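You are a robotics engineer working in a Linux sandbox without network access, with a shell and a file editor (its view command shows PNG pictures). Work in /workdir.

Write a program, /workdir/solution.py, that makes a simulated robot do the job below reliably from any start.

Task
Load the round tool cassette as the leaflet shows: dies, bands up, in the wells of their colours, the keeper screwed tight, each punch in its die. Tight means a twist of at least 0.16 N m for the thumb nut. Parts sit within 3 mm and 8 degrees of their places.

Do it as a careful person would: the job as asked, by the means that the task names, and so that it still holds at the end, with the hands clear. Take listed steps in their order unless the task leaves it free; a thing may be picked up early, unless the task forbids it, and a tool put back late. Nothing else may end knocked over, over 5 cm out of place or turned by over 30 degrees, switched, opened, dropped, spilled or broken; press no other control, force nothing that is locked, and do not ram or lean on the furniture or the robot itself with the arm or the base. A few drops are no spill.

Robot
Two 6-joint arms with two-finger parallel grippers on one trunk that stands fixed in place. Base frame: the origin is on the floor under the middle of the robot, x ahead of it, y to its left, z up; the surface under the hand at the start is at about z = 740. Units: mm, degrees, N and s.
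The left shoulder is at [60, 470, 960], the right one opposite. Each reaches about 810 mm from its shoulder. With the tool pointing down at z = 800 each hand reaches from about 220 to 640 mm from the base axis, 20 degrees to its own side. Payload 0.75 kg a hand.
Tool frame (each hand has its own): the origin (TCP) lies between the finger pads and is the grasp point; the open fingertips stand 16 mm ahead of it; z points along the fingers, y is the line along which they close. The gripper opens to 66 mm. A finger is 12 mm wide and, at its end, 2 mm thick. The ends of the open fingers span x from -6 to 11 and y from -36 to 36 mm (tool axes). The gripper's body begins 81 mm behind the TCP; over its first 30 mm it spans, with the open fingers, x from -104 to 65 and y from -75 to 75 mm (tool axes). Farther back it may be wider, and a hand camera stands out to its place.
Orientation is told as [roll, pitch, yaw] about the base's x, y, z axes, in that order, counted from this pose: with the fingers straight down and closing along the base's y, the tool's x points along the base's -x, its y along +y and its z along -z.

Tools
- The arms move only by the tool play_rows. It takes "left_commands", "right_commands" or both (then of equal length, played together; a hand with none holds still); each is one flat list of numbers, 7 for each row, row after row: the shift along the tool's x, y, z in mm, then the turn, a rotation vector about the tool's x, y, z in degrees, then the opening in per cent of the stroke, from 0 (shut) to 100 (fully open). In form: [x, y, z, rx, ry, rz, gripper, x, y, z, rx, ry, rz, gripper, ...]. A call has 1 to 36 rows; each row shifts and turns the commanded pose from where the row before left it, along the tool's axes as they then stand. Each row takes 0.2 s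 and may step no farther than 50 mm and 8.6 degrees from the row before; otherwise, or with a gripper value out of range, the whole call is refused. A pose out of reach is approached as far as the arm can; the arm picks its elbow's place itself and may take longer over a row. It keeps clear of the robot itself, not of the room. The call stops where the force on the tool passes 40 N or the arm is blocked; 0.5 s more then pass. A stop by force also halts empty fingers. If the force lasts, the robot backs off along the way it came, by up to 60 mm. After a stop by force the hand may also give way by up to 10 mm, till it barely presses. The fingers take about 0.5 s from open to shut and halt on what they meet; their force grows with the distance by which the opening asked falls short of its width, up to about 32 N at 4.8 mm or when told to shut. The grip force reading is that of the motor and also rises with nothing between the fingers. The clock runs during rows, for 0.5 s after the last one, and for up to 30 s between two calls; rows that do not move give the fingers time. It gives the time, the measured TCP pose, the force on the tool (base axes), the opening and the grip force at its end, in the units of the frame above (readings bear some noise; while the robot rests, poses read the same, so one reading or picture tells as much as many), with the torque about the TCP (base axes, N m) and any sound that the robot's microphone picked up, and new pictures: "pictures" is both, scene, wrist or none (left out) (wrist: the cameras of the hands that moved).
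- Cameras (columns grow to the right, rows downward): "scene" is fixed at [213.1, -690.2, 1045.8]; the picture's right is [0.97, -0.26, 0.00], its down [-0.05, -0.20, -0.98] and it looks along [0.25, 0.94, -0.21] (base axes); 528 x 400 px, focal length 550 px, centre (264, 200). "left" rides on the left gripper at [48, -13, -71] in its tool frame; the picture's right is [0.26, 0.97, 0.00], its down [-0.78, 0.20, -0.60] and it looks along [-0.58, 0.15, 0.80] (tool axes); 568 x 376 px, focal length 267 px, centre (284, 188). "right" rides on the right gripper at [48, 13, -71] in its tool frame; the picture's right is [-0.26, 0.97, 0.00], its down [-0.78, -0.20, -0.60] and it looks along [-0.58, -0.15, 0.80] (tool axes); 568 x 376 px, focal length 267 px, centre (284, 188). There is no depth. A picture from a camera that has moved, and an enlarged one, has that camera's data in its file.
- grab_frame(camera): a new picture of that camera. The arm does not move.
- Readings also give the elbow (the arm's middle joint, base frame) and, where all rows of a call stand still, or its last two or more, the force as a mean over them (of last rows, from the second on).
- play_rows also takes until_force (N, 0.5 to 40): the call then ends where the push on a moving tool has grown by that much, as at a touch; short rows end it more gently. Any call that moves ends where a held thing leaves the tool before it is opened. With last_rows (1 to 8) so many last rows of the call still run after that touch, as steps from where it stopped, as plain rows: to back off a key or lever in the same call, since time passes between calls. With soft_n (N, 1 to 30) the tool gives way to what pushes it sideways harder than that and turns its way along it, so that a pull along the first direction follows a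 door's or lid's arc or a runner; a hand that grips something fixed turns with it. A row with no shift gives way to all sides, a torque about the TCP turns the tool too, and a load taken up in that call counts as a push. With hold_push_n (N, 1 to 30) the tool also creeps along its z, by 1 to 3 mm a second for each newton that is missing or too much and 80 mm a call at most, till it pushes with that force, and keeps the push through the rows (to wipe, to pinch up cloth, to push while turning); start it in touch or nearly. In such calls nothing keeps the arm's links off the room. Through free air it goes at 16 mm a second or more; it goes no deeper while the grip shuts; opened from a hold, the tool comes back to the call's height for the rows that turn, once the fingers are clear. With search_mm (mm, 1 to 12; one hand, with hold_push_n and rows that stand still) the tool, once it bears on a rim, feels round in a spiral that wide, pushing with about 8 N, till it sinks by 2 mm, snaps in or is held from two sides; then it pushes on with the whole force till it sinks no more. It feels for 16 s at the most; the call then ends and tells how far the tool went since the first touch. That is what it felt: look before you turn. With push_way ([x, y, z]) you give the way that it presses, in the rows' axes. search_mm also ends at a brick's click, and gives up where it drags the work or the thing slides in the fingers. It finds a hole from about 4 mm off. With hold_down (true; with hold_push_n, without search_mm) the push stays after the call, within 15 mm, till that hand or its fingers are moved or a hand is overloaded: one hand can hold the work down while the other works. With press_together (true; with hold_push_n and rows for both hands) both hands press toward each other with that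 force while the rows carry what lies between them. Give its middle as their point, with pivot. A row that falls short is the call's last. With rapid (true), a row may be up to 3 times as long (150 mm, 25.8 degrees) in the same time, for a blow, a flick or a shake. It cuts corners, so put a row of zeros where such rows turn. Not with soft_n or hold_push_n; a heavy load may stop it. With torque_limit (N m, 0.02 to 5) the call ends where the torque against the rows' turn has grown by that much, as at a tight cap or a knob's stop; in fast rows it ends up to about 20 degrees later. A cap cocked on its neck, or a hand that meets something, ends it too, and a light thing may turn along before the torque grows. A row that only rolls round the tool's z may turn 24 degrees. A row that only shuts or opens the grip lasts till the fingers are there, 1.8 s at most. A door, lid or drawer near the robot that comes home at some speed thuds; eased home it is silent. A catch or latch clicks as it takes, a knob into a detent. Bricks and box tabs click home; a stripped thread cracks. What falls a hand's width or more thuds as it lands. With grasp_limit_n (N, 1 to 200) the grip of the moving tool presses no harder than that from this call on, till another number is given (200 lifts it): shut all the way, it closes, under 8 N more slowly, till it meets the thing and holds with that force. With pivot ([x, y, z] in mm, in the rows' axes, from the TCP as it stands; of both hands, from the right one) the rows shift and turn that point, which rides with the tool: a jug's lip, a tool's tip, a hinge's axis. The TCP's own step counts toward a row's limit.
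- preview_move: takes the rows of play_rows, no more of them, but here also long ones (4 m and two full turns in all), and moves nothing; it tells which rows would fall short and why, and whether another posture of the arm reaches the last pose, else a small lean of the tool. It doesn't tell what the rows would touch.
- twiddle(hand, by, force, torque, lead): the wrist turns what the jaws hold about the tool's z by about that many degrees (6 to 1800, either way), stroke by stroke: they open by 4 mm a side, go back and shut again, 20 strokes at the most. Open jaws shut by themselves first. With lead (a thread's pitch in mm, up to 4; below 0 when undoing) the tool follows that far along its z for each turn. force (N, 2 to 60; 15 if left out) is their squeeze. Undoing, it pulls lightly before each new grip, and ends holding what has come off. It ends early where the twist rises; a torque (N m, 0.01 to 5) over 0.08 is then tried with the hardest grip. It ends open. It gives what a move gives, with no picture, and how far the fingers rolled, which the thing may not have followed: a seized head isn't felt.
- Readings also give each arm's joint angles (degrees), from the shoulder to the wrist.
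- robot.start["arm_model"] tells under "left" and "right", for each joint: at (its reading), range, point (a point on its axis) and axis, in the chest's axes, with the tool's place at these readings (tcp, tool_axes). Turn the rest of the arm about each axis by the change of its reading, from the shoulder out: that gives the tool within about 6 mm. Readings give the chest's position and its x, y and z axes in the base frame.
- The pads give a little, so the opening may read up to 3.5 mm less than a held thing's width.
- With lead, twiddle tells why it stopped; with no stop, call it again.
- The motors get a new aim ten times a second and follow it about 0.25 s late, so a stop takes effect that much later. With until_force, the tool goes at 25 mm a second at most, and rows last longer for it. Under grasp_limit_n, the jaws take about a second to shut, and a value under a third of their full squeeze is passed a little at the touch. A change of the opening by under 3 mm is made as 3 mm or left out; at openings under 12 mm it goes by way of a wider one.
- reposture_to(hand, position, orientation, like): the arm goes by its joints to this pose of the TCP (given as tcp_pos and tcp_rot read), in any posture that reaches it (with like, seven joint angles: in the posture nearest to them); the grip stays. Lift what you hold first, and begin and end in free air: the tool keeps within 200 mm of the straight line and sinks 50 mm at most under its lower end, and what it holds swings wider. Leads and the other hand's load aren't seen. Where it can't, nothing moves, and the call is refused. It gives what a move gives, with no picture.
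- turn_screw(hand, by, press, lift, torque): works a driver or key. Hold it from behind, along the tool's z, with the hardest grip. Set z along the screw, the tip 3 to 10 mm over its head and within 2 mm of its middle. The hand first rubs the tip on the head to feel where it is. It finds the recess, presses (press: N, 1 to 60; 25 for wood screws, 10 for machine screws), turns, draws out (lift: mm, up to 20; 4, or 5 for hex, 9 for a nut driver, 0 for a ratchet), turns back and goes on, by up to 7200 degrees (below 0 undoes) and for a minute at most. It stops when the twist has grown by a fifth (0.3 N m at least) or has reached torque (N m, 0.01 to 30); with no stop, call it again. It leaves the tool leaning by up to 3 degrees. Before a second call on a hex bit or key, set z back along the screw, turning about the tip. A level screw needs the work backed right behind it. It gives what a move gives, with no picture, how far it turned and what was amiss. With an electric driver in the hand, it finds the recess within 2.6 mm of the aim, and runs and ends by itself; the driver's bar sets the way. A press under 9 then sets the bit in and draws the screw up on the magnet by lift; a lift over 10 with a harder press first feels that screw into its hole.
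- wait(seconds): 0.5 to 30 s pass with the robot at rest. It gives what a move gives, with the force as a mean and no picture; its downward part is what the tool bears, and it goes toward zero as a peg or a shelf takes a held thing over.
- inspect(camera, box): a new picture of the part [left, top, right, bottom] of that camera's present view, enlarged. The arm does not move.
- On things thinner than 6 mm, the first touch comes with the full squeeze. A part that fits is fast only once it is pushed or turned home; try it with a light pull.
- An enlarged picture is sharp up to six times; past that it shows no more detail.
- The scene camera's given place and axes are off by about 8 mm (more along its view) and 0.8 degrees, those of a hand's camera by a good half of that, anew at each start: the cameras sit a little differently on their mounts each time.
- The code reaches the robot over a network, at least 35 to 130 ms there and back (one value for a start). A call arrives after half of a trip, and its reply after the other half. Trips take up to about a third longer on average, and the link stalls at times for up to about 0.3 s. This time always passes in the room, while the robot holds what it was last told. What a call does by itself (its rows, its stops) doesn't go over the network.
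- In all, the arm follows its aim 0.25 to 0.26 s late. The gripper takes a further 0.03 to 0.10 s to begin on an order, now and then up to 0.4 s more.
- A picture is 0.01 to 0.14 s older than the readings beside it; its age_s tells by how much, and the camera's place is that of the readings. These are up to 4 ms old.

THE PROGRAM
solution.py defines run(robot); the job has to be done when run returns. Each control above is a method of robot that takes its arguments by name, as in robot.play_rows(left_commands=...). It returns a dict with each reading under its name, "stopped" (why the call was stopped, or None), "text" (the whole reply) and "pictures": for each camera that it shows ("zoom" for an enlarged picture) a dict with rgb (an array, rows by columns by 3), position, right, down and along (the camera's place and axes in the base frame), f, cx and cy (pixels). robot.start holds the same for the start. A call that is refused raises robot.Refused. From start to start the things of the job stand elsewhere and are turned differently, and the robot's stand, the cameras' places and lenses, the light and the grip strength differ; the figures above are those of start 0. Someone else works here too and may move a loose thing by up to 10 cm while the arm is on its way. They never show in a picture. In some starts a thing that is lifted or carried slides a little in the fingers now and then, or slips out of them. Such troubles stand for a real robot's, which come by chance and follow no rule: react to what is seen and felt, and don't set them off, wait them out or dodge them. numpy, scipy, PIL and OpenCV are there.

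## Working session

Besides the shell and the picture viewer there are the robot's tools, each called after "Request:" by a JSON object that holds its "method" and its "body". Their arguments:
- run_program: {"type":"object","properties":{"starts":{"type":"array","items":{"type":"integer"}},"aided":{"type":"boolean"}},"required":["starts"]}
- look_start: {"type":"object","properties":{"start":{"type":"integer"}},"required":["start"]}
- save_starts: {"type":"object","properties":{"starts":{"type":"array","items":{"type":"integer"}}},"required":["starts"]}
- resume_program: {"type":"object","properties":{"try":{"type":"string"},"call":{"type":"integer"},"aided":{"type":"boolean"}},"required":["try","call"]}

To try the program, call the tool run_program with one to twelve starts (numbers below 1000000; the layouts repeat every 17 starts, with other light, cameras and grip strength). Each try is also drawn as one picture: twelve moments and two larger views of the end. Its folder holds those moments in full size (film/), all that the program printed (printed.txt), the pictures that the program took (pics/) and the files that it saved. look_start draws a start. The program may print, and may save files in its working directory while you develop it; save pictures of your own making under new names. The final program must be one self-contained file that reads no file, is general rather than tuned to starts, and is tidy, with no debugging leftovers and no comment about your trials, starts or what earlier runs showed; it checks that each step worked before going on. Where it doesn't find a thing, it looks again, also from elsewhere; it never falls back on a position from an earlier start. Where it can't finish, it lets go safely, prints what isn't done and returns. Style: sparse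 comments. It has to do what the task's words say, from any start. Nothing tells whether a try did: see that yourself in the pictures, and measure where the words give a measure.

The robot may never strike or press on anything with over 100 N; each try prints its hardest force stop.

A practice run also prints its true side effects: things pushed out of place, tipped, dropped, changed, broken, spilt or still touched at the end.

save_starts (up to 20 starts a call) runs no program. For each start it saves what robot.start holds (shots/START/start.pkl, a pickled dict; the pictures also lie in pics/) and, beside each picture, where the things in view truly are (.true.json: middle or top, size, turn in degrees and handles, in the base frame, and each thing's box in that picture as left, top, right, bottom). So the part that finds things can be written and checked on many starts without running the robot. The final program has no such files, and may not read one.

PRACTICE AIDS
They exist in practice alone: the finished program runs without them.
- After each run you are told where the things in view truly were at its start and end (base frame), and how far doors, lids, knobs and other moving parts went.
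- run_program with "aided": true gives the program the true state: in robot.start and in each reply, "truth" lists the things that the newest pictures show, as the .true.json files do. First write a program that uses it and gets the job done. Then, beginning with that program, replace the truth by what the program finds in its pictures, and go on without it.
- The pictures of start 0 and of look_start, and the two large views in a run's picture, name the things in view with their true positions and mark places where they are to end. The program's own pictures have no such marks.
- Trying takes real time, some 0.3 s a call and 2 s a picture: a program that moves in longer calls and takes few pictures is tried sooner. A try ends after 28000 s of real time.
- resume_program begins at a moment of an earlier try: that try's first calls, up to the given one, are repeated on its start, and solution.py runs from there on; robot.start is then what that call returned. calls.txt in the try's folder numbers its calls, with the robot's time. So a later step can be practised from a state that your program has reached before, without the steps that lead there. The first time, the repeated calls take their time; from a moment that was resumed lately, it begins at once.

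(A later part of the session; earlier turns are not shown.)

View /workdir/tmp/n2020.png

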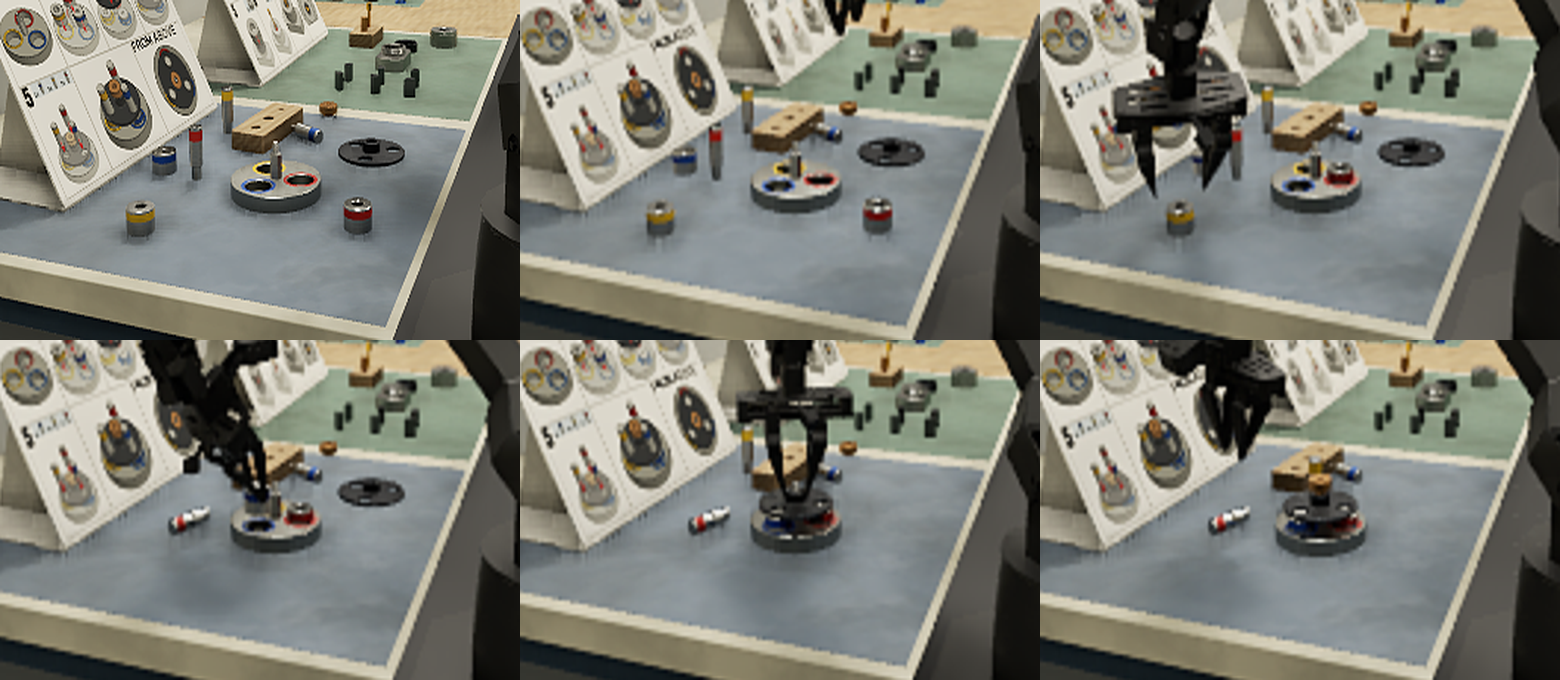

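```bash
cd /workdir && sed -n 900,1420p solution.py
```

```text
        self.state, self.last = 'lost', near

    def blocks(self, T=None):
        """Rounded boxes that cover it: x, y, yaw, half length, half width, radius, top."""
        T = self.T if T is None else T
        if self.kind == 'stand':
            return [(T[0, 3], T[1, 3], bearing(T[:3, 0]), 73.0, 28.0, 2.0, T[2, 3] + self.height)]
        if abs(T[2, 2]) < 0.5:
            x, y, z = apply(T, self.height / 2 * EZ)
            return [(x, y, bearing(T[:3, 2]), self.height / 2, self.radius, 0.0, z + self.radius)]
        ends = [(r, apply(T, [(x, y, low - 0.8), (x, y, high + 0.8)])) for x, y, r, low, high, _ in self.shape.solids]
        return [(*end[0, :2], 0.0, 0.0, 0.0, r, end[:, 2].max()) for r, end in ends]

    def skin(self):
        return np.array([r * heading(a) + z * EZ for _, _, r, low, high, _ in self.shape.solids
                         for z in (low, high) for a in np.arange(0, 360, 360 // int(4 + r / 2))])


def hand_skin(gap):
    """Points all over the underside of the hand, in the tool frame."""
    points = []
    for corners in finger_corners(gap):
        corners = np.concatenate([corners, (corners[:, :2] + corners[:, 2:]) / 2], axis=1)
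        for low, high, n in zip(corners, corners[1:], (4, 2, 2, 1)):
            points += [low + (high - low) * k / n for k in range(n)]
    for back, front, side, z in ((-25, 22, 77, -78), (35, 62, 27, -69), (35, 65, 27, -92), (-106, -40, 27, -93),
                                 (-108, -106, 27, -148)):
        x, y = np.meshgrid(np.linspace(back, front, 2 + (front - back) // 25), np.linspace(-side, side, side // 7 + 1))
        points.append(np.c_[x.ravel(), y.ravel(), np.full(x.size, z)])
    return np.vstack(points)


def clearance(poses, points, blocks, wall):
    """For each pose and point, the distance to the table, the leaning leaflet, the trunk and the blocks."""
    X = (points @ np.swapaxes(poses[..., :3, :3], -1, -2) + poses[..., None, :3, 3]).astype(np.float32)
    x, y, z = X[..., 0], X[..., 1], X[..., 2]
    gap = np.minimum(z - TABLE, 0.9 * (wall + 0.45 * (z - TABLE) - x))
    gap = np.minimum(gap, np.maximum(x - TRUNK_FRONT, z - TRUNK_TOP))
    low, high = X.reshape(-1, 3).min(0) - 30, X.reshape(-1, 3).max(0) + 30
    for bx, by, yaw, length, width, radius, top in blocks:
        span = length + width + radius
        if top < low[2] or bx + span < low[0] or bx - span > high[0] or by + span < low[1] or by - span > high[1]:
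            continue
        c, s = np.float32(heading(yaw)[:2])
        dx, dy = x - np.float32(bx), y - np.float32(by)
        along, across = np.abs(c * dx + s * dy) - np.float32(length), np.abs(c * dy - s * dx) - np.float32(width)
        aside = np.hypot(np.maximum(along, 0), np.maximum(across, 0)) - np.float32(radius + 2.5)
        gap = np.minimum(gap, np.maximum(aside, z - np.float32(top)))
    return gap


def above(T, height):
    """A pose higher up, and so far back that a leaning hand still sees where it is going."""
    y = T[..., :3, 1]
    ahead = unit(np.cross(y, EZ))
    lean = np.arcsin(np.clip(-T[..., 2, 0], -1, 1))
    return shifted(T, height * (np.cross(ahead, y) - ahead * np.tan(np.maximum(lean - 0.25, 0))[..., None]))


# ---------------------------------------------------------------- seeing and moving

class Bench:
    """The two arms, the parts, and the ways to look at them and to move among them."""

    def __init__(self, robot):
        self.robot, self.belief = robot, Belief()
        self.arms = [Arm(robot, side, self.belief) for side in ('left', 'right')]
        part = lambda *args: Part(self.belief, *args)
        self.base, self.stand = part('base', base_shape()), part('stand', stand_shape())
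        self.keeper, self.nut = part('keeper', keeper_shape()), part('nut', nut_shape())
        self.dies = {c: part('die', die_shape(c), c) for c in WELLS}
        self.punches = {c: part('punch', punch_shape(c), c) for c in ('yellow', 'red', 'blue')}
        self.loading = [*self.dies.values(), self.keeper, self.nut, *self.punches.values()]
        self.parts = [self.base, self.stand, *self.loading]
        self.wall = LEAFLET

    def seat(self, part, turn=None):
        """The part's place in the frame of the base."""
        at = WELL_RING * heading(WELLS[part.colour]) if part.colour else np.zeros(3)
        return pose(rot(EZ * (part.turn if turn is None else turn)), at + part.seat_z * EZ)

    def where(self, part):
        return self.base.T @ self.seat(part) if part.state == 'seated' else part.T

    def summit(self):
        """How high the base stands with all that sits in it."""
        return max([STUD_TOP] + [part.seat_z + part.height for part in self.loading if part.state == 'seated'])

    def shape_of(self, part):
        """The base is seen together with what sits in it."""
        if part is not self.base:
            return part.shape
        shape = base_shape()
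        for p in self.loading:
            if p.state == 'seated':
                shape.add(keeper_shape(holes=False) if p is self.keeper else p.shape, self.seat(p))
        return shape

    def blocks(self, *without):
        return [block for part in self.parts if part.state not in ('lost', 'held') and part not in without
                for block in part.blocks(self.where(part))]

    def sight(self, view, part):
        """Tell the view which known things may hide this part."""
        arm = view.arm
        others = [p for p in self.parts if p is not part
                  and (p.state in ('loose', 'askew') or (p.state == 'seated' and part is not self.base))]
        view.blockers = [(inv(arm.eye()), finger) for finger in finger_hulls(arm.gap)]
        view.blockers += [(inv(view.T) @ self.where(p), p.shape) for p in others]
        if arm.load and arm.load is not part:
            view.blockers.append((inv(arm.eye()) @ arm.grasp, arm.load.shape))
        return view

    def find_camera(self, arm):
        """Where the camera sits on the hand, from how it sees the fingers at two openings."""
        wide = arm.own(View(self.robot.start['pictures'][arm.side], arm.gains)), fingers_shape(arm.gap)
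        arm.fingers(24)
        narrow = arm.look(apply(arm.tool(), 3 * EX), 40), fingers_shape(arm.gap)
        model = lambda errors: inv(arm.eye(errors))
        prior, cov = self.belief.predict([arm.side], model)
        pairs, freedom = [], 4 * cov + 0.03 * np.eye(6)
        for depth in range(-24, 25, 2):
            C = slide(*wide, shifted(prior, depth * unit(prior[:3, 3])), 18)[0]
            first = refine(*wide, C, C, freedom, 1.0)
            pairs.append((first, refine(*narrow, first[0], first[0], freedom / 16, 0.6)))
        merit = lambda pair: pair[0][2] + pair[1][2] - 0.002 * surprise(prior, cov, *pair[0][:2]) ** 2
        for C, info, score in max(pairs, key=merit):
            if score > 0.5:
                self.belief.update([arm.side], model, C, noise_of(info, C))

    def in_camera(self, arm, part):
        model = lambda errors, place: inv(arm.tool(errors=errors) @ arm.eye(errors)) @ part.model(place)
        return [arm.side, part.name], model

    def match(self, view, part, reach):
        """Fit the part near where it is expected: its pose, the information and the score of the fit."""
        names, model = self.in_camera(view.arm, part)
        prior, cov = self.belief.predict(names, model)
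        shape, freedom = self.shape_of(part), 4 * cov + np.diag(np.square([5, 5, 3, 0.7, 0.7, 4]))
        C, info, score = locate(self.sight(view, part), shape, prior, cov, reach, freedom)
        if not part.period or part.pitch or part.kind == 'punch':
            return C, info, score
        doubt = math.sqrt(cov[5, 5])
        T = spin(view, shape, C, min(part.period, 30 + 5 * doubt))
        turned = refine(view, shape, T, T, freedom, 0.8)
        if doubt > 25:
            self.belief.x[self.belief.slots[part.name][3]] += untwist(inv(prior) @ turned[0])[5]
        return turned if doubt > 25 or turned[2] > score + (0.02 if doubt > 3 else 0.06) else (C, info, score)

    def accept(self, view, part, C, info, score):
        """Tell the filter about a good fit. A part that has moved must not upset what is known of the arm."""
        names, model = self.in_camera(view.arm, part)
        prior, cov = self.belief.predict(names, model)
        miss, odd = untwist(inv(C) @ prior), surprise(prior, cov, C, info)
        if score < 0.42:
            return False
        if odd > 4.5:
            self.belief.loosen(part.name, [norm(miss[:3]), norm(miss[:3]), 0, norm(miss[3:])])
            odd = surprise(*self.belief.predict(names, model), C, info)
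        if odd > 9:
            return False
        self.belief.update(names, model, C, noise_of(info, C) * max(1, odd / 3.5) ** 2)
        return True

    def observe(self, arm, part, slack=5.0):
        """Look closely at the part where it should be. Gives the view if it is there."""
        cov = self.belief.predict(*self.in_camera(arm, part))[1]
        reach = min(3 * math.sqrt(np.linalg.eigvalsh(cov[:3, :3])[-1]) + slack, 45.0)
        view = arm.look(part.middle, part.size + reach)
        return arm.own(view) if self.accept(view, part, *self.match(view, part, reach)) else None

    def fit_tilted(self, view, part, prior, about, cov, tilts):
        """Fit a part that may have tipped about the pose `about` (its own frame)."""
        best = locate(view, part.shape, prior, cov, 6.0, cov)
        if best[2] < 0.55:
            starts = [slide(view, part.shape, prior @ about @ pose(rot(tilt)) @ inv(about), 14)[0] for tilt in tilts]
            other = max((refine(view, part.shape, T, T, 9 * cov, 2.0) for T in starts), key=lambda fit: fit[2])
            best = other if other[2] > best[2] + 0.04 else best
        return best[0], best[2]

    def judge(self, part, T):
        """Note a part that was seen at T as seated or as askew."""
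        off = untwist(inv(self.base.T @ self.seat(part)) @ T)
        turn = wrap(off[5], part.period) if part.period else 0.0
        fits = norm(off[:2]) < 2.8 and abs(off[2]) < part.leeway and norm(off[3:5]) < 5
        if fits and part is self.dies['yellow']:
            part.turn += turn
        level = unit(np.cross(T[:3, 2], EZ)) if not part.period and abs(T[2, 2]) < 0.99 else T[:3, 1]
        part.state, part.askew = 'seated' if fits else 'askew', pose(swing(T[:3, 1], level) @ T[:3, :3], T[:3, 3])

    def check(self, view, part):
        """Measure how a part that is seated or askew really sits. It is lost if it isn't there."""
        prior = self.where(part)
        cov = np.diag(np.square([0.7, 0.7, 2.5, 1.5, 1.5, 5] if part.state == 'seated' else [2, 2, 3, 4, 4, 5]))
        tilts = [0 * EZ] + [14 * heading(a) for a in range(0, 360, 60)]
        about = pose(None, part.height / 2 * EZ)
        C, score = self.fit_tilted(self.sight(view, part), part, inv(view.T) @ prior, about, cov, tilts)
        if score < 0.4:
            part.lose(prior[:3, 3])
            raise Blocked(f'the {part.name} is not seen where it was left')
        self.judge(part, view.T @ C)

    def either_end(self, view, C, score, cov):
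        """Seen along its axis, the nut looks much the same from both ends; its boss is the harder one to make out."""
        T = C @ pose(rot(EY * 180), 21 * EZ)
        T, _, other = refine(view, self.nut.shape, T, T, cov, 0.8)
        facing = unit(inv(C)[:3, 3])[2]
        return (T, other) if abs(facing) > 0.6 and other > score * (0.85 if facing > 0 else 1.18) else (C, score)

    def weigh_up(self, arm):
        """Measure how the held part sits in the fingers. False if it can't be made out."""
        part = arm.load
        view = self.sight(arm.look(apply(arm.tool() @ arm.grasp, part.height / 2 * EZ), part.size + 9), part)
        about = pose(arm.grasp[:3, :3].T, apply(inv(arm.grasp), part.pad))
        ways = np.array([untwist(about @ twist(0.01 * way) @ inv(about)) / 0.01 for way in np.diag([3, 0.6, 3, 1, 6, 1])])
        cov = ways.T @ ways + np.diag([0, 0, 0, 0, 0, 4.0])
        C, score = self.fit_tilted(view, part, inv(arm.eye()) @ arm.grasp, about, cov, [EY * a for a in range(-32, 33, 8)])
        if part is self.nut and part.state == 'held':
            C, score = self.either_end(view, C, score, cov)
        if score > 0.42:
            arm.grasp = arm.eye() @ C
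        return score > 0.42

    def find_flats(self, arm):
        """Measure how the hexagon tip of the held punch is turned."""
        view = self.sight(arm.look(apply(arm.tool() @ arm.grasp, 8 * EZ), 17), arm.load)
        shape, prior = hexagon_tip_shape(), inv(arm.eye()) @ arm.grasp
        C = spin(view, shape, prior, 60)
        C, _, score = refine(view, shape, C, C, np.diag(np.square([0.4, 0.4, 0.6, 0.05, 0.05, 6])), 0.8)
        if score > 0.3:
            arm.grasp = arm.grasp @ pose(rot(EZ * wrap(untwist(inv(prior) @ C)[5], 60)))

    def park(self, arm):
        home = pose(hand_axes(-25 * arm.sign, 0), (270, 440 * arm.sign, 1090))
        if norm((arm.tool() - home)[:3, 3]) > 50:
            self.fly(arm, home)

    def travel(self, arm, goal):
        self.park(next(other for other in self.arms if other is not arm))
        self.fly(arm, goal)

    def fly(self, arm, goal):
        """Rise clear, swing over by the joints and come down to the goal."""
        skin = np.vstack([hand_skin(arm.gap), apply(arm.grasp, arm.load.skin())]) if arm.load else hand_skin(arm.gap)
        blocks, now, best = self.blocks(), arm.tool(), None
        least = 72 - min((skin @ T[2, :3]).min() for T in (now, goal))
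        for level in [0] * (norm((goal - now)[:2, 3]) < 60) + [least + more for more in (0, 25, 60, 110, 170)]:
            ends = []
            for T in (now, goal):
                rise = max(TABLE + level - T[2, 3], 0)
                inward = unit((arm.chain.shoulder - T[:3, 3]) * (1, 1, 0))
                tops = [shifted(T, rise * EZ + k * rise * inward) for k in (0, 0.15, 0.4, 0.8)]
                ends.append(next((top for top in tops if arm.joints(top)[2] > min(22, arm.joints(T)[2] - 0.1)), tops[-1]))
            path = arm.sweep(np.array([arm.q] + [arm.joints(T) for T in (*ends, goal)]))
            poses = np.array([now] + [arm.tool(q) for q in path])
            gaps = clearance(poses, skin, blocks, self.wall).min(1)
            wanted = [gap - 3 + 0.2 * np.linalg.norm(poses[:, :3, 3] - T[:3, 3], axis=1)
                      for gap, T in ((gaps[0], now), (gaps[-1], goal))]
            room = (gaps - np.minimum(np.minimum(*wanted), 22)).min()
            if best is None or room > best[0]:
                best = room, path
            if room >= 0:
                break
        arm.follow(best[1], rest=2)


# ---------------------------------------------------------------- finding the parts

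class Finder:
    """Looks over the table for the parts whose places are not known."""

    # a part's coloured patch: its height, how far off its middle may lie, its least and greatest size
    PATCHES = {'die': (19, 22, 8, 900), 'punch': (52, 14, 8, 600), 'nut': (13, 12, 60, 1400), 'stand': (18, 45, 1500, 2e4)}
< truncated lines 274-278 >
...def lost(self):
        return [part for part in self.bench.parts if part.state == 'lost']

    def ways(self, part):
        """The ways in which the part may lie: (yaw, pitch)."""
        if part.kind in ('base', 'stand', 'keeper'):
            return [(yaw, 0) for yaw in range(0, int(part.period), 10)]
        return [(0, 0), (0, 180)] + [(yaw, 90) for yaw in range(0, 360, 12)]

    def cues(self, view, part):
        """Pixels at which the part may show, the point of the part that they would be, and how nearly."""
        if part.kind == 'keeper' or (part.kind == 'base' and self.bench.keeper.state == 'seated'):
            x, y = np.meshgrid(np.arange(200, 700, 50.0), np.arange(-400, 480, 50.0))
            points = np.c_[x.ravel(), y.ravel(), np.full(x.size, TABLE)]
            if part.kind == 'base':
                points = points[np.linalg.norm((points - part.last)[:, :2], axis=1) < 140]
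            uv = view.project(points)
            return [(pixel, np.zeros(3), 30) for pixel in uv[view.inside(uv, -10)]]
        if part.kind == 'base':
            return [(pixel, WELL_RING * heading(angle) + BASE_TOP * EZ, 24)
                    for colour, angle in WELLS.items() for pixel in view.patches(colour, 60, 2500)]
        height, reach, *sizes = self.PATCHES[part.kind]
        pixels = view.patches(part.colour or {'nut': 'brass', 'stand': 'wood'}[part.kind], *sizes)
        clear = self.bench.sight(view, part).open_to(apply(inv(view.T), view.on_level(pixels, TABLE + 12)))
        return [(pixel, height * EZ, reach) for pixel in pixels[clear]]

    def free(self, view, part, at):
        """Whether the part could stand at this place, and near enough to be made out."""
        blocks = [block[:6] + (2 * TABLE,) for p in self.bench.parts if p.state == 'loose' and p is not part
                  for block in p.blocks()]
        return (170 < at[0] < 720 and -450 < at[1] < 520 and norm((at - view.T[:3, 3])[:2]) < 340
                and clearance(np.eye(4), at[None] * (1, 1, 0) + TABLE * EZ, blocks, 1e4)[0] > -1
                and self.credible(view, part, at))

    def credible(self, view, part, at):
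        """False for a drawing on the leaflet, and for a place where the part could not be taken."""
        if part.doubted and norm((at - part.last)[:2]) < 35:
            return False
        base = self.bench.base
        over_base = base.state != 'lost' and norm((at - base.middle)[:2]) < base.radius + 10
        return at[0] < LEAFLET + 10 or over_base or view.on_mat(at, min(part.radius, 50))

    def distinct(self, view, part, C, share):
        """Whether this share of a small part is in view, and its colour shows where it should."""
        if part.radius > 40:
            return True
        edges = Edges(view, part.shape, C, 5)
        if len(edges.X) < share * len(part.shape.outline(inv(C)[:3, 3])[0]):
            return False
        within = edges.uv + 0.9 * view.f / C[2, 3] * edges.normal
        shows = has_colour(view.colours(within), part.colour or 'brass')[edges.tinted]
        return shows.sum() > 0.18 * len(shows) + 2

    def guesses(self, view, part, cue, shape, ways):
        """How well the part matches at the cue in each way: (score, place, yaw, pitch), the best first."""
        (pixel, point, reach), found = cue, []
        for yaw, pitch in ways:
            T = pose(rot(EZ * yaw), TABLE * EZ) @ part.rest(pitch)
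            level = apply(T, point)
            T = shifted(T, view.on_level(pixel, level[2]) - level)
            if self.free(view, part, apply(T, point * EZ)):
                C, score = slide(view, shape, inv(view.T) @ T, reach)
                middle = apply(T, point)
                at = T[:3, 3] + view.on_level(view.pixel(apply(C, point)), middle[2]) - middle
                found.append((score, at, yaw, pitch))
        return sorted(found, key=lambda guess: -guess[0])

    def confirm(self, arm, part, point, reach, at):
        """Take a close picture of a likely place and fit the part in each way that it may lie."""
        bench = self.bench
        view = arm.look(at, part.radius + part.height * (0.9 if part.kind == 'punch' else 0.4) + 10 + norm(point[:2]))
        guesses = self.guesses(view, part, (view.project(at), point, reach), bench.shape_of(part), self.ways(part))
        tried = [g for pitch in (0, 90, 180) for g in [g for g in guesses if g[3] == pitch][:2] if g[0] > 0.6 * guesses[0][0]]
        fits = []
        for _, place, yaw, pitch in tried:
            part.put(place, yaw, pitch, 20.0, 10.0 if pitch == 90 or not part.colour else 60.0)
            fit = bench.match(view, part, 5.0)
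            usual = pitch == 0 or (pitch == 90 and part.kind == 'punch')
            fits.append((fit[2] - 0.1 * (not usual), fit, bench.belief[part.name], pitch))
        if fits:
            score, fit, place, pitch = max(fits, key=lambda fit: fit[0])
            part.put(place, place[3], pitch, 20.0, 15.0)
            if score > 0.5 and self.distinct(view, part, fit[0], 0.72) and bench.accept(view, part, *fit):
                return
        part.state = 'lost'

    def rummage(self, arm, part, at):
        """Fit a part that has fallen and may lean or lie on something, in any way at all, near this point."""
        bench = self.bench
        view = bench.sight(arm.look(at, part.radius + part.height + 12), part)
        if part is bench.keeper:
            shape, point, step, steepest = keeper_shape(holes=False), 10 * EZ, 12, 40
        else:
            shape, point, step, steepest = part.shape, self.PATCHES[part.kind][0] * EZ, 13 if part.kind == 'punch' else 20, 181
        tilts = [tilt * heading(a) for tilt in range(0, steepest, step)
                 for a in np.linspace(0, 360, 1 + int(360 * math.sin(math.radians(tilt)) / step), endpoint=False)]
        starts = [pose(rot(tilt), view.on_level(view.project(at), TABLE + level) - rot(tilt) @ point)
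                  for tilt in tilts for level in (25, 60)]
        ranked = sorted((slide(view, shape, inv(view.T) @ T, 24) for T in starts), key=lambda fit: -fit[1])
        freedom, fits = np.diag(np.square([8, 8, 8, 10, 10, 5])), []
        for C, _ in ranked[:12]:
            C = refine(view, shape, C, C, freedom, 2.5)[0]
            C = spin(view, part.shape, C, part.period) if part.period else C
            fits.append(refine(view, part.shape, C, C, freedom, 1.0))
        C, _, score = max(fits, key=lambda fit: fit[2])
        lowest = apply(view.T @ C, part.skin())[:, 2].min() - TABLE
        rests = clearance(view.T @ C, part.skin(), bench.blocks(), 1e4).min() < 7
        if (score > 0.52 and lowest > -4 and rests and self.distinct(view, part, C, 0.3)
                and self.credible(view, part, apply(view.T @ C, part.height / 2 * EZ))):
            bench.judge(part, view.T @ C)

    def fallen(self, view, part, likely):
        """Points at which a part may show that has gone from its last place."""
        bench = self.bench
        if part.last is None or part not in bench.loading or bench.base.state == 'lost':
            return []
        if part is bench.keeper:
            pixels = [view.project(bench.base.T[:3, 3] + 45 * EZ), view.project(np.r_[part.last[:2], TABLE + 30]), *likely]
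        else:
            known = [p for p in bench.parts if p.state == 'loose' and p is not bench.base]
            pixels = [pixel for pixel in view.patches(part.colour or 'brass', 25, 2500)
                      if all(norm(view.on_level(pixel, p.middle[2]) - p.middle) > p.size for p in known)]
        points = [view.on_level(pixel, TABLE + 40) for pixel in pixels if view.inside(pixel, 25)]
        near = [at for at in points if norm((at - view.T[:3, 3])[:2]) < 240 and norm((at - part.last)[:2]) < 200
                and at[0] < bench.wall + 40]
        return sorted(near, key=lambda at: norm(at - part.last))[:3]

    def scan(self, view, thorough):
        bench, arm = self.bench, view.arm
        for part in self.lost():
            view = arm.own(view)
            shape, ways = bench.shape_of(part), self.ways(part)
            if part is bench.keeper:
                shape, ways = keeper_shape(holes=False), ways[:1]
            ranked = [(*best[0], cue) for cue in self.cues(view, part)
                      for best in [self.guesses(view, part, cue, shape, ways)] if best]
            likely = []
            for score, place, yaw, pitch, (_, point, reach) in sorted(ranked, key=lambda guess: -guess[0]):
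                at = place + rot(EZ * yaw) @ part.rest(pitch)[:3, :3] @ point
                if score > 0.36 and all(norm(place - other[0]) > 20 for other in likely):
                    likely.append((place, point, reach, view.project(at), at[2]))
            for _, point, reach, pixel, level in likely[:3]:
                if part.state == 'lost':
                    self.confirm(arm, part, point, reach, view.on_level(pixel, level))
            for at in self.fallen(arm.own(view), part, [entry[3] for entry in likely[:3]]):
                if thorough and part.state == 'lost':
                    self.rummage(arm, part, at)

    def viewpoints(self):
        """A hand, poses for it of which the first that it reaches will do, and whether to look for askew parts too."""
        left, right = self.bench.arms
        lasts = [part.last for part in self.lost() if part.last is not None]
        for thorough, last in itertools.product((False, True), lasts):
            arm = min(self.bench.arms, key=lambda a: norm(a.chain.shoulder - last) + 150 * (a.load is not None))
            outward = bearing(last - arm.chain.shoulder)
            for turn, aside in ((0, 0), (45, 40), (-45, 40), (0, -90)):
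                at = np.r_[last[:2], TABLE + 20] + aside * heading(outward + 2 * turn)
                axes = [hand_axes(outward + turn * k, lean) for lean in range(0, 41, 10) for k in (1, 0.4)]
                yield arm, [pose(R, at - R @ (-25, 0, 165)) for R in axes], thorough
        for shift in (0, 110, -110):
            rows = [(250 + abs(shift) / 3, 0), (380 - abs(shift) / 3, 5), (470, 15 + abs(shift) / 10)]
            for arm, y, order in ((left, 220 + shift, rows), (right, -130 - shift, rows[::-1])):
                for x, lean in order:
                    yield arm, [pose(hand_axes(0, lean + more), (x, y, TABLE + 210)) for more in (0, 10, 20, 30)], True

    def survey(self, wanted):
        """Look from one place after another, first where lost parts were last, till the wanted ones are found."""
        for arm, poses, thorough in self.viewpoints():
            if all(part.state != 'lost' for part in wanted):
                return
            T = next((T for T in poses if arm.reaches(T)), None)
            if T is not None:
                arm.opening = arm.opening if arm.load else arm.STROKE
                self.bench.travel(arm, T)
                self.scan(arm.look(), thorough)


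# ---------------------------------------------------------------- choosing grips

# a grip is told by its slant against the part's axis and its yaw about that axis
SLANTS, YAWS = np.arange(-180, 180, 5), np.arange(-180, 180, 10)
GRIP_AXES = np.array([[hand_axes(yaw, slant) for yaw in YAWS] for slant in SLANTS])
# ways to take a part: the opening to spare, how much higher to grip, how far the fingers may graze, the penalty
TAKES = [(22, 0.0, 0.0, 0.0), (11, 0.0, 0.0, 1.0), (11, 3.5, 0.0, 4.0), (8, 3.5, 4.0, 30.0)]
UPRIGHT_REACH = 578.0


class Planner:
    """Finds the hand and grip that bring a part to its seat, by way of the table if need be."""

    def __init__(self, bench):
        self.bench, self.known, self.missed = bench, {}, []

    def strain(self, arm, poses, gap, blocks, rise):
        """How awkward it is to come down to each pose; infinite where it can't be done."""
        flat = poses.reshape(-1, 4, 4)
        cost = np.full(len(flat), np.inf)
        ok = (flat[:, 2, 2] < -0.45) & (flat[:, 2, 0] < 0.8) & (np.abs(flat[:, 2, 1]) < 0.3)
        ok[ok] = arm.reaches(flat[ok]) & arm.reaches(above(flat[ok], rise))
        if ok.any():
            T, skin = flat[ok], hand_skin(gap)
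            lever = np.linalg.norm((skin - PAD)[:, ::2], axis=1) + 5
            way = np.array([T, shifted(T, 18 * EZ), above(T, 25), above(T, rise)])
            room = (clearance(way, skin, blocks, self.bench.wall) / lever).min(axis=(0, 2))
            q, lean = arm.joints(T), np.degrees(np.arcsin(np.clip(-T[:, 2, 0], -1, 1)))
            terms = [lean / 28, np.minimum(lean, 0) / 25, T[:, 2, 1] / 0.1, np.maximum(0.2 - room, 0) / 0.09,
                     np.maximum(48 - q[:, 2], 0) / 14, np.maximum(34 - q[:, 2], 0) / 4,
                     q[:, 3] / 55, np.maximum(32 - q[:, 4], 0) / 10, q[:, 5] / 130]
            cost[ok] = np.where(room > 0.05, np.square(terms).sum(0), np.inf)
        return cost.reshape(poses.shape[:-2])

    def grips(self, part, T, height):
        """The tool's pose for each grip on the part at T, taken at this height along its axis."""
        poses = np.zeros(GRIP_AXES.shape[:2] + (4, 4))
        poses[..., :3, :3], poses[..., 3, 3] = GRIP_AXES, 1
        poses[..., :3, 3] = height * EZ - GRIP_AXES @ part.pad
        return T @ poses

    def seating(self, arm, part, height):
        """The strain of seating the part, for each grip."""
        bench = self.bench
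        T = shifted(bench.base.T @ bench.seat(part, 0.0), part.drop * EZ)
        cost = 1.5 * self.strain(arm, self.grips(part, T, height), part.width + 9, bench.blocks(part), 60)
        if part is bench.nut:
            cost[SLANTS != 0] = np.inf
        if part.period:
            cost = np.maximum(cost, np.maximum(np.roll(cost, 1, 1), np.roll(cost, -1, 1)) - 1)
        cost = np.min([np.roll(cost, k, 1) for k in range(0, 36, int(part.period or 10) // 10)], axis=0)
        return cost.max(1, keepdims=True) if part.kind == 'punch' else cost

    def spots(self, part):
        """Free places on the table, clear of its edge: first one that suits both hands, then some that suit one."""
        x, y = np.meshgrid(np.arange(TABLE_EDGE + 60, 481, 15.0), np.arange(-300, 301, 15.0))
        points = np.c_[x.ravel(), y.ravel(), np.full(x.size, TABLE + 200)]
        blocks = [block[:6] + (2 * TABLE,) for block in self.bench.blocks(part)]
        free = np.minimum(clearance(np.eye(4), points, blocks, 1e4), points[:, 0] - TABLE_EDGE + 15) - part.radius
        far = np.array([np.linalg.norm(points[:, :2] - arm.chain.shoulder[:2], axis=1) for arm in self.bench.arms])
        spots = []
        for weights in ((1, 1), (1, 0.15), (1, 0), (0, 1)):
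            cost = weights @ np.maximum(far - 530, 0) / 40 + np.maximum(85 - free, 0) / 15
            cost += np.linalg.norm(points[:, :2] - (340, 30), axis=1) / 400
            for spot in spots:
                cost[np.linalg.norm(points[:, :2] - spot, axis=1) < 50] = np.inf
            spots.append(points[np.where(free > 22, cost, np.inf).argmin(), :2])
```

```bash
cd /workdir && ls runs/058_start2020/pics | grep png | sed -n 30,75p | tr '\n' ' '; echo; sed -n 1420,1720p solution.py
```

```text
042_right.png 043_zoom.png 044_zoom.png 045_zoom.png 046_zoom.png 048_right.png 049_zoom.png 051_zoom.png 055_left.png 057_left.png 059_left.png 063_right.png 066_right.png 067_zoom.png 069_right.png 073_left.png 076_left.png 077_zoom.png 080_zoom.png 082_zoom.png 088_zoom.png 090_zoom.png 091_zoom.png 094_zoom.png 095_zoom.png 103_zoom.png 106_zoom.png 109_zoom.png 113_zoom.png 116_zoom.png 117_zoom.png 119_zoom.png 120_zoom.png 135_zoom.png 138_zoom.png 140_zoom.png 144_zoom.png 147_zoom.png 148_zoom.png 150_zoom.png 151_zoom.png 164_zoom.png 168_zoom.png 170_zoom.png 174_zoom.png 177_zoom.png 
            spots.append(points[np.where(free > 22, cost, np.inf).argmin(), :2])
        return spots

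    def places(self, part):
        """All poses in which the part could be set down, the upright ones first."""
        spots = self.spots(part)
        ways = [(spot, 0, 0) for spot in spots]
        ways += [(spot - part.height / 2 * heading(yaw)[:2], 90, yaw) for spot in spots for yaw in range(-180, 180, 30)]
        return [pose(rot(EZ * yaw), (*spot, TABLE)) @ part.rest(pitch) for spot, pitch, yaw in ways]

    def anyhow(self, arm):
        """Poses just over the table for the held part as it hangs from an upright hand."""
        poses = []
        for spot in self.spots(arm.load):
            tool = pose(hand_axes(bearing(spot - arm.chain.shoulder[:2]), 0), (*spot, TABLE))
            skin = np.vstack([hand_skin(arm.gap), apply(arm.grasp, arm.load.skin())])
            poses.append(shifted(tool @ arm.grasp, skin[:, 2].max() * EZ))
        return poses

    def resting(self, arm, part, n, height):
        """The least strain of each slant with the part in its n-th place on the table."""
        key = 'resting', arm.side, n, height
            grips = self.grips(part, self.known['places'][n], height)
            self.known[key] = self.strain(arm, grips, part.width + 16, self.bench.blocks(part), 60).min(1, keepdims=True)

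    def onward(self, arm, part, height, hops):
        """For each grip: the least strain still to come, and the number of the place to rest the part in, if any."""
        key = 'onward', arm.side, height, hops
            best = self.seating(arm, part, height) + 0 * YAWS
            choice = np.full(best.shape, -1)
            for n, T in enumerate(self.known['places'] if hops else ()):
                again = part.grip_height(T)
                after = min((self.resting(other, part, n, again) + self.onward(other, part, again, hops - 1)[0]).min()
                            for other in self.bench.arms)
                total = self.resting(arm, part, n, height) + part.relay_cost + after
                best, choice = np.minimum(best, total), np.where(total < best, n, choice)
            self.known[key] = best, choice

    def by_ends(self, arm, part, T):
        """The least strain in taking a part that lies on its side by its ends, and the tool's pose for it."""
        axes = [hand_axes(bearing(T[:3, 2]) + side, lean) for side in (90, -90) for lean in range(0, 61, 5)]
        grips = np.array([pose(R, apply(T, part.height / 2 * EZ) - R @ part.pad) for R in axes])
        cost = self.strain(arm, grips, arm.STROKE, self.bench.blocks(part), 60)
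        return cost.min(), grips[cost.argmin()]

    def pick(self, part):
        """The hand, its pose and opening for taking the part, and where to rest it (None: straight to its seat)."""
        place, options = self.bench.where(part), []
        places, upright = self.places(part), len(self.spots(part))
        places = places[:upright + 12 * bool(pitch_of(place))]
        self.known = {'places': places}
        blocks = self.bench.blocks(part) if part.state == 'askew' else self.bench.blocks()
        for spare, higher, leeway, penalty in TAKES:
            if any(option[0] < penalty for option in options):
                break
            height = part.grip_height(place) + higher * round(place[2, 2])
            grips = self.grips(part, place, height)
            lower = [block[:5] + (block[5] - leeway, block[6] - leeway) for block in blocks]
            for arm in self.bench.arms:
                rest, choice = self.onward(arm, part, height, 2)
                total = self.strain(arm, shifted(grips, leeway / 2 * EZ), part.width + spare, lower, 60) + rest + penalty
                for T in (T for other, T in self.missed if other is arm):
                    total += 15 * np.exp(-np.square((grips - T) / (0.6, 0.6, 0.6, 30)).sum((-2, -1)))
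                best = np.unravel_index(total.argmin(), total.shape)
                options.append((total[best], arm, grips[best], part.width + spare, choice[best]))
        for arm in self.bench.arms if part.state == 'loose' and part.pitch == 90 else ():
            cost, T = self.by_ends(arm, part, place)
            options.append((cost + 60, arm, T, arm.STROKE, upright))
        total, arm, T, opening, choice = min(options, key=lambda option: option[0])
        if not np.isfinite(total):
            raise Blocked(f'no hand can bring the {part.name} to its place')
        return arm, T, opening, None if choice < 0 else places[choice]

    def easiest(self, part, poses, opening):
        costs = [self.strain(arm, poses, opening, self.bench.blocks(), 60) for arm in self.bench.arms]
        if not np.isfinite(np.min(costs)):
            raise Blocked(f'no hand can get at the {part.name} where it sits')
        side, *best = np.unravel_index(np.argmin(costs), np.shape(costs))
        return self.bench.arms[side], poses[tuple(best)]

    def hold(self, part, slant):
        """The hand and its pose for a grip, up to this slant, on a part that stays where it sits."""
        grips = self.grips(part, self.bench.base.T @ self.bench.seat(part), part.hold)[np.abs(SLANTS) <= slant]
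        return self.easiest(part, grips, part.width + 12)

    def behind(self, way, opening):
        """The hand and its pose with the fingertips just off the base's rim, for a push this way."""
        base = self.bench.base
        tips = base.T[:3, 3] - (base.radius + 7) * way + 10 * EZ
        axes = [hand_axes(bearing(way), lean) for lean in range(15, 61, 5)]
        return self.easiest(base, np.array([pose(R, tips - 15 * R[:, 2]) for R in axes]), opening)

    def berth(self):
        """How to shift the base so that a hand can stand upright over it; None if it may stay."""
        bench = self.bench
        at = bench.base.T[:3, 3]
        far = lambda p: min(norm((p - arm.chain.shoulder)[:2]) for arm in bench.arms)
        if far(at) < UPRIGHT_REACH:
            return None
        blocks = [b[:6] + (2 * TABLE,) for b in bench.blocks(bench.base, *bench.dies.values(), bench.keeper)]
        gaps = lambda d: clearance(np.eye(4), at + 99 * EZ + np.linspace(0, 1, 9)[:, None] * d, blocks, 1e4) - bench.base.radius
        shifts = [length * heading(a) for length in range(20, 131, 5) for a in range(0, 360, 10)]
        shifts = [d for d in shifts if far(at + d) < UPRIGHT_REACH - 8 and gaps(d).min() > min(gaps(d)[0] - 0.5, 6)]
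        if not shifts:
            raise Blocked('there is no room to bring the base nearer')
        return min(shifts, key=lambda d: norm(d) + 0.8 * far(at + d))

    def afterwards(self, part, rest):
        """For each turn of the part at this resting place, the least strain in taking it on to its seat."""
        height = part.grip_height(rest)
        grips, blocks = self.grips(part, rest, height), self.bench.blocks(part)
        costs = [(self.strain(arm, grips, part.width + 22, blocks, 60), self.seating(arm, part, height)) for arm in self.bench.arms]
        return np.array([min(20, *((np.roll(take, -k, 1) + seat).min() for take, seat in costs)) for k in range(len(YAWS))])

    def put(self, arm, places, more=0.0, limit=np.inf):
        """Of these poses for the held part, the number of the one that strains least; None if none will do."""
        cost = self.strain(arm, np.array(places) @ inv(arm.grasp), arm.span + 9, self.bench.blocks(), 45) + more
        return int(cost.argmin()) if cost.min() < limit else None


# ---------------------------------------------------------------- the job

# twists as the wrist reads them: the most for a free nut, the least for a tight one, and one that is plenty
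FREE, TIGHT, PLENTY = 0.13, 0.16, 0.31
# where the nut's foot is held for a stroke of the wrist
STROKE_GRIP = np.array([0.5, 0.0, 16.0])


class Job(Bench):
    """Loads the cassette, one part after the other."""

    def __init__(self, robot):
        super().__init__(robot)
        self.planner, self.finder = Planner(self), Finder(self)
        self.twists, self.tight, self.towed = [], False, np.zeros(3)

    def undone(self):
        return [part for part in self.loading if part.state != 'seated' or (part is self.nut and not self.tight)]

    def lookout(self, arm, T, target, rise):
        """A pose over T, clear of the trunk, from which the hand's camera has the target well in view."""
        T = above(T, rise)
        back = max(apply(inv(T), target)[0] - 5, 0) / max(math.hypot(T[0, 0], T[1, 0]), 0.5)
        T = shifted(T, min(back, 70) * unit(T[:3, 0] * (1, 1, 0)))
        x, _, z = apply(T, hand_skin(arm.gap)).T
        T = shifted(T, np.max(TRUNK_FRONT + 5 - x[z < TRUNK_TOP], initial=0) * EX)
        inward = unit((arm.chain.shoulder - T[:3, 3]) * (1, 1, 0))
        return next((U for U in (shifted(T, k * inward) for k in range(0, 60, 10)) if arm.reaches(U)), T)

    def see(self, arm, part, slack=5.0):
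        """Look at the part, or at the base that it sits in; it is lost if it isn't there."""
        if part.state == 'askew':
            if norm((part.middle - self.base.middle)[:2]) < self.base.radius:
                self.observe(arm, self.base, 15.0)
            return self.check(arm.look(part.middle, part.size + 18), part)
        part = self.base if part.state == 'seated' else part
        view = self.observe(arm, part, slack) or self.observe(arm, part, 25.0)
        if not view:
            part.lose(part.middle)
            raise Blocked(f'the {part.name} is not where it was')
        return view

    def approach(self, arm, part, T, opening):
        """Go and look at the part from over the grip T. False if it stands so far off that T won't do."""
        arm.opening, before = opening, self.where(part)
        self.travel(arm, self.lookout(arm, T, apply(before, part.height / 2 * EZ), 85))
        self.see(arm, part)
        moved = untwist(inv(before) @ self.where(part))
        return norm(moved[:3]) < 8 and norm(moved[3:6 if part.period else 5]) < 8

    def shut(self, arm, part, span):
        opening, arm.span = arm.opening, span
        arm.fingers(0.0)
        if abs(arm.gap + 0.7 - span) > 3.0:
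            arm.fingers(opening)
            raise Blocked(f'the fingers did not close on the {part.name}')

    def grip(self, arm, part, axes, height):
        """Come down and shut the fingers on the part, this far along its axis."""
        first, at = self.where(part), height * EZ
        by_ends = abs(axes[:, 1] @ first[:3, 2]) > 0.7

        def goal():
            place = self.where(part)
            R = swing(first[:3, 2], place[:3, 2]) @ axes
            return pose(R, apply(place, at) - R @ part.pad)

        top = max(block[6] for block in part.blocks(first))
        arm.line(above(goal(), top - apply(first, at)[2] + 18))
        self.see(arm, part, 3.0)
        if by_ends:
            arm.line(shifted(goal(), (part.radius + 9) * EZ), 8)
            arm.settle(shifted(goal(), (part.radius + 9) * EZ), PAD, 0.8)
        arm.line(goal(), 12)
        arm.settle(goal(), PAD, 1.0 if part is self.nut else 1.5, 3)
        self.shut(arm, part, part.height if by_ends else part.width)
        grasp = inv(arm.tool()) @ self.where(part)
        square = swing(grasp[:3, 2], unit(grasp[:3, 2] * (EY if by_ends else 1 - EY))) @ grasp[:3, :3]
        arm.load, arm.grasp = part, pose(square, apply(grasp, at) * (1, 0, 1) - square @ at)

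    def rise(self, arm, straight, to):
        arm.corner(shifted(arm.tool(), straight * EZ), to, 13)

    def pick(self, part):
        """Take the part. Gives the hand, and where to rest the part if it can't go straight to its seat."""
        for _ in range(3):
            self.wall = max([LEAFLET] + [apply(p.T, p.skin())[:, 0].max() + 5 for p in (self.base, part)])
            arm, T, opening, rest = self.planner.pick(part)
            axis, height = part.T[:3, 2], apply(inv(part.T) @ T, part.pad)[2]
            self.planner.missed.append((arm, T))
            if self.approach(arm, part, T, opening) or self.placed(part):
                break
            self.planner.missed.pop()
        if self.placed(part):
            return arm, None
        self.grip(arm, part, swing(axis, part.T[:3, 2]) @ T[:3, :3], height)
        self.planner.missed.clear()
        sunk = 0 if part.state == 'loose' else part.mouth_z - part.seat_z + 5
        part.state = 'held'
        self.rise(arm, sunk + 15, above(arm.tool(), sunk + 45))
        self.weigh_up(arm)
        return arm, rest

    def slipping(self, arm):
        """Whether the pads barely have the held part or, if it is the nut, hold it out of line with the wrist."""
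        part, pad = arm.load, apply(inv(arm.grasp), arm.load.pad)
        if part is self.nut and (norm(arm.grasp[:2, 3]) > 2 + 0.2 * part.relay_cost or arm.grasp[2, 2] > -0.98):
            return True
        return pad[2] > part.height + 0.5 or norm(pad[:2]) > 6

    def release(self, arm, spare):
        arm.relax()
        place, arm.load = arm.tool() @ arm.grasp, None
        arm.fingers(arm.span + spare)
        return place

    def withdraw(self, arm, part, target):
        self.rise(arm, part.height - part.hold + 14, self.lookout(arm, arm.tool(), target, 55))

    def set_down(self, arm, rests):
        """Stand or lay the held part on the table, in the first of these ways that will do."""
        part = arm.load
        for rest in rests + self.planner.anyhow(arm):
            places = [rest @ pose(rot(EZ * a)) for a in range(0, 360, 10)]
            if self.planner.put(arm, shifted(places, 3 * EZ)) is not None:
                break
        else:
            raise Blocked(f'there is no way to set the {part.name} down')
        n = self.planner.put(arm, shifted(places, 3 * EZ), self.planner.afterwards(part, rest))
        part.relay_cost += 2
        goal = lambda: places[n] @ inv(arm.grasp)
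        self.travel(arm, above(goal(), 45))
        self.weigh_up(arm)
        arm.line(shifted(goal(), 8 * EZ), 12)
        arm.line(shifted(goal(), -4 * EZ), 4, learn=False)
        place, pitch = self.release(arm, 16), pitch_of(rest)
        part.put(place[:3, 3], bearing(place[:3, 2 if pitch == 90 else 0]), pitch, 5.0, 4.0)
        self.withdraw(arm, part, part.middle)
        self.see(arm, part)

    def turns(self, part):
        """The turns about its axis at which the part fits its seat."""
        if part is self.punches['yellow']:
            return self.dies['yellow'].turn + np.arange(0, 360, 60)
        return np.arange(0, 360, part.period or 10)

    def hover(self, arm, T):
        """Come down to T, again if the held part's foot ends up to one side."""
        foot = arm.grasp[:3, 3]
        for again in range(4):
            if again:
                arm.line(shifted(T, 14 * EZ), 14, rest=0)
            arm.line(T, 8)
            miss = apply(T, foot) - apply(arm.tool(), foot)
            if norm(miss[:2]) < 0.7 + 0.15 * again and abs(miss[2]) < 2.5:
                break

    def lower(self, arm, seat, height, slack):
        """Lower the held part to `height` over its seat, stirring it lightly where it catches. True if it got there."""
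        part = arm.load
        goal = lambda level, aside=0, turn=0: shifted(seat @ pose(rot(EZ * turn)) @ inv(arm.grasp), aside + level * EZ)
        left = lambda: apply(inv(seat) @ arm.tool(), arm.grasp[:3, 3])[2]
        arm.line(goal(height), 4.5, learn=False)
        for radius in (1.2, 2.4, 3.6):
            level, turn = left(), 2.5 * radius * (part is self.keeper or part is self.punches['yellow'])
            if level < height + slack:
                break
            ring = [goal(level - 1, radius * heading(a), turn * math.sin(math.radians(1.5 * a))) for a in range(0, 720, 45)]
            arm.follow([arm.joints(T) + arm.BEARING for T in ring + [goal(level - 1)]], learn=False)
            if left() < level - 1.2:
                arm.line(goal(height), 4.5, learn=False)
        return left() < height + slack

    def look_past(self, arm, T):
        """The held keeper hides the base, so see the base from one side of the pose T."""
        for side in (1, -1):
            aside = shifted(T, side * 95 * unit(T[:3, 1] * (1, 1, 0)))
```

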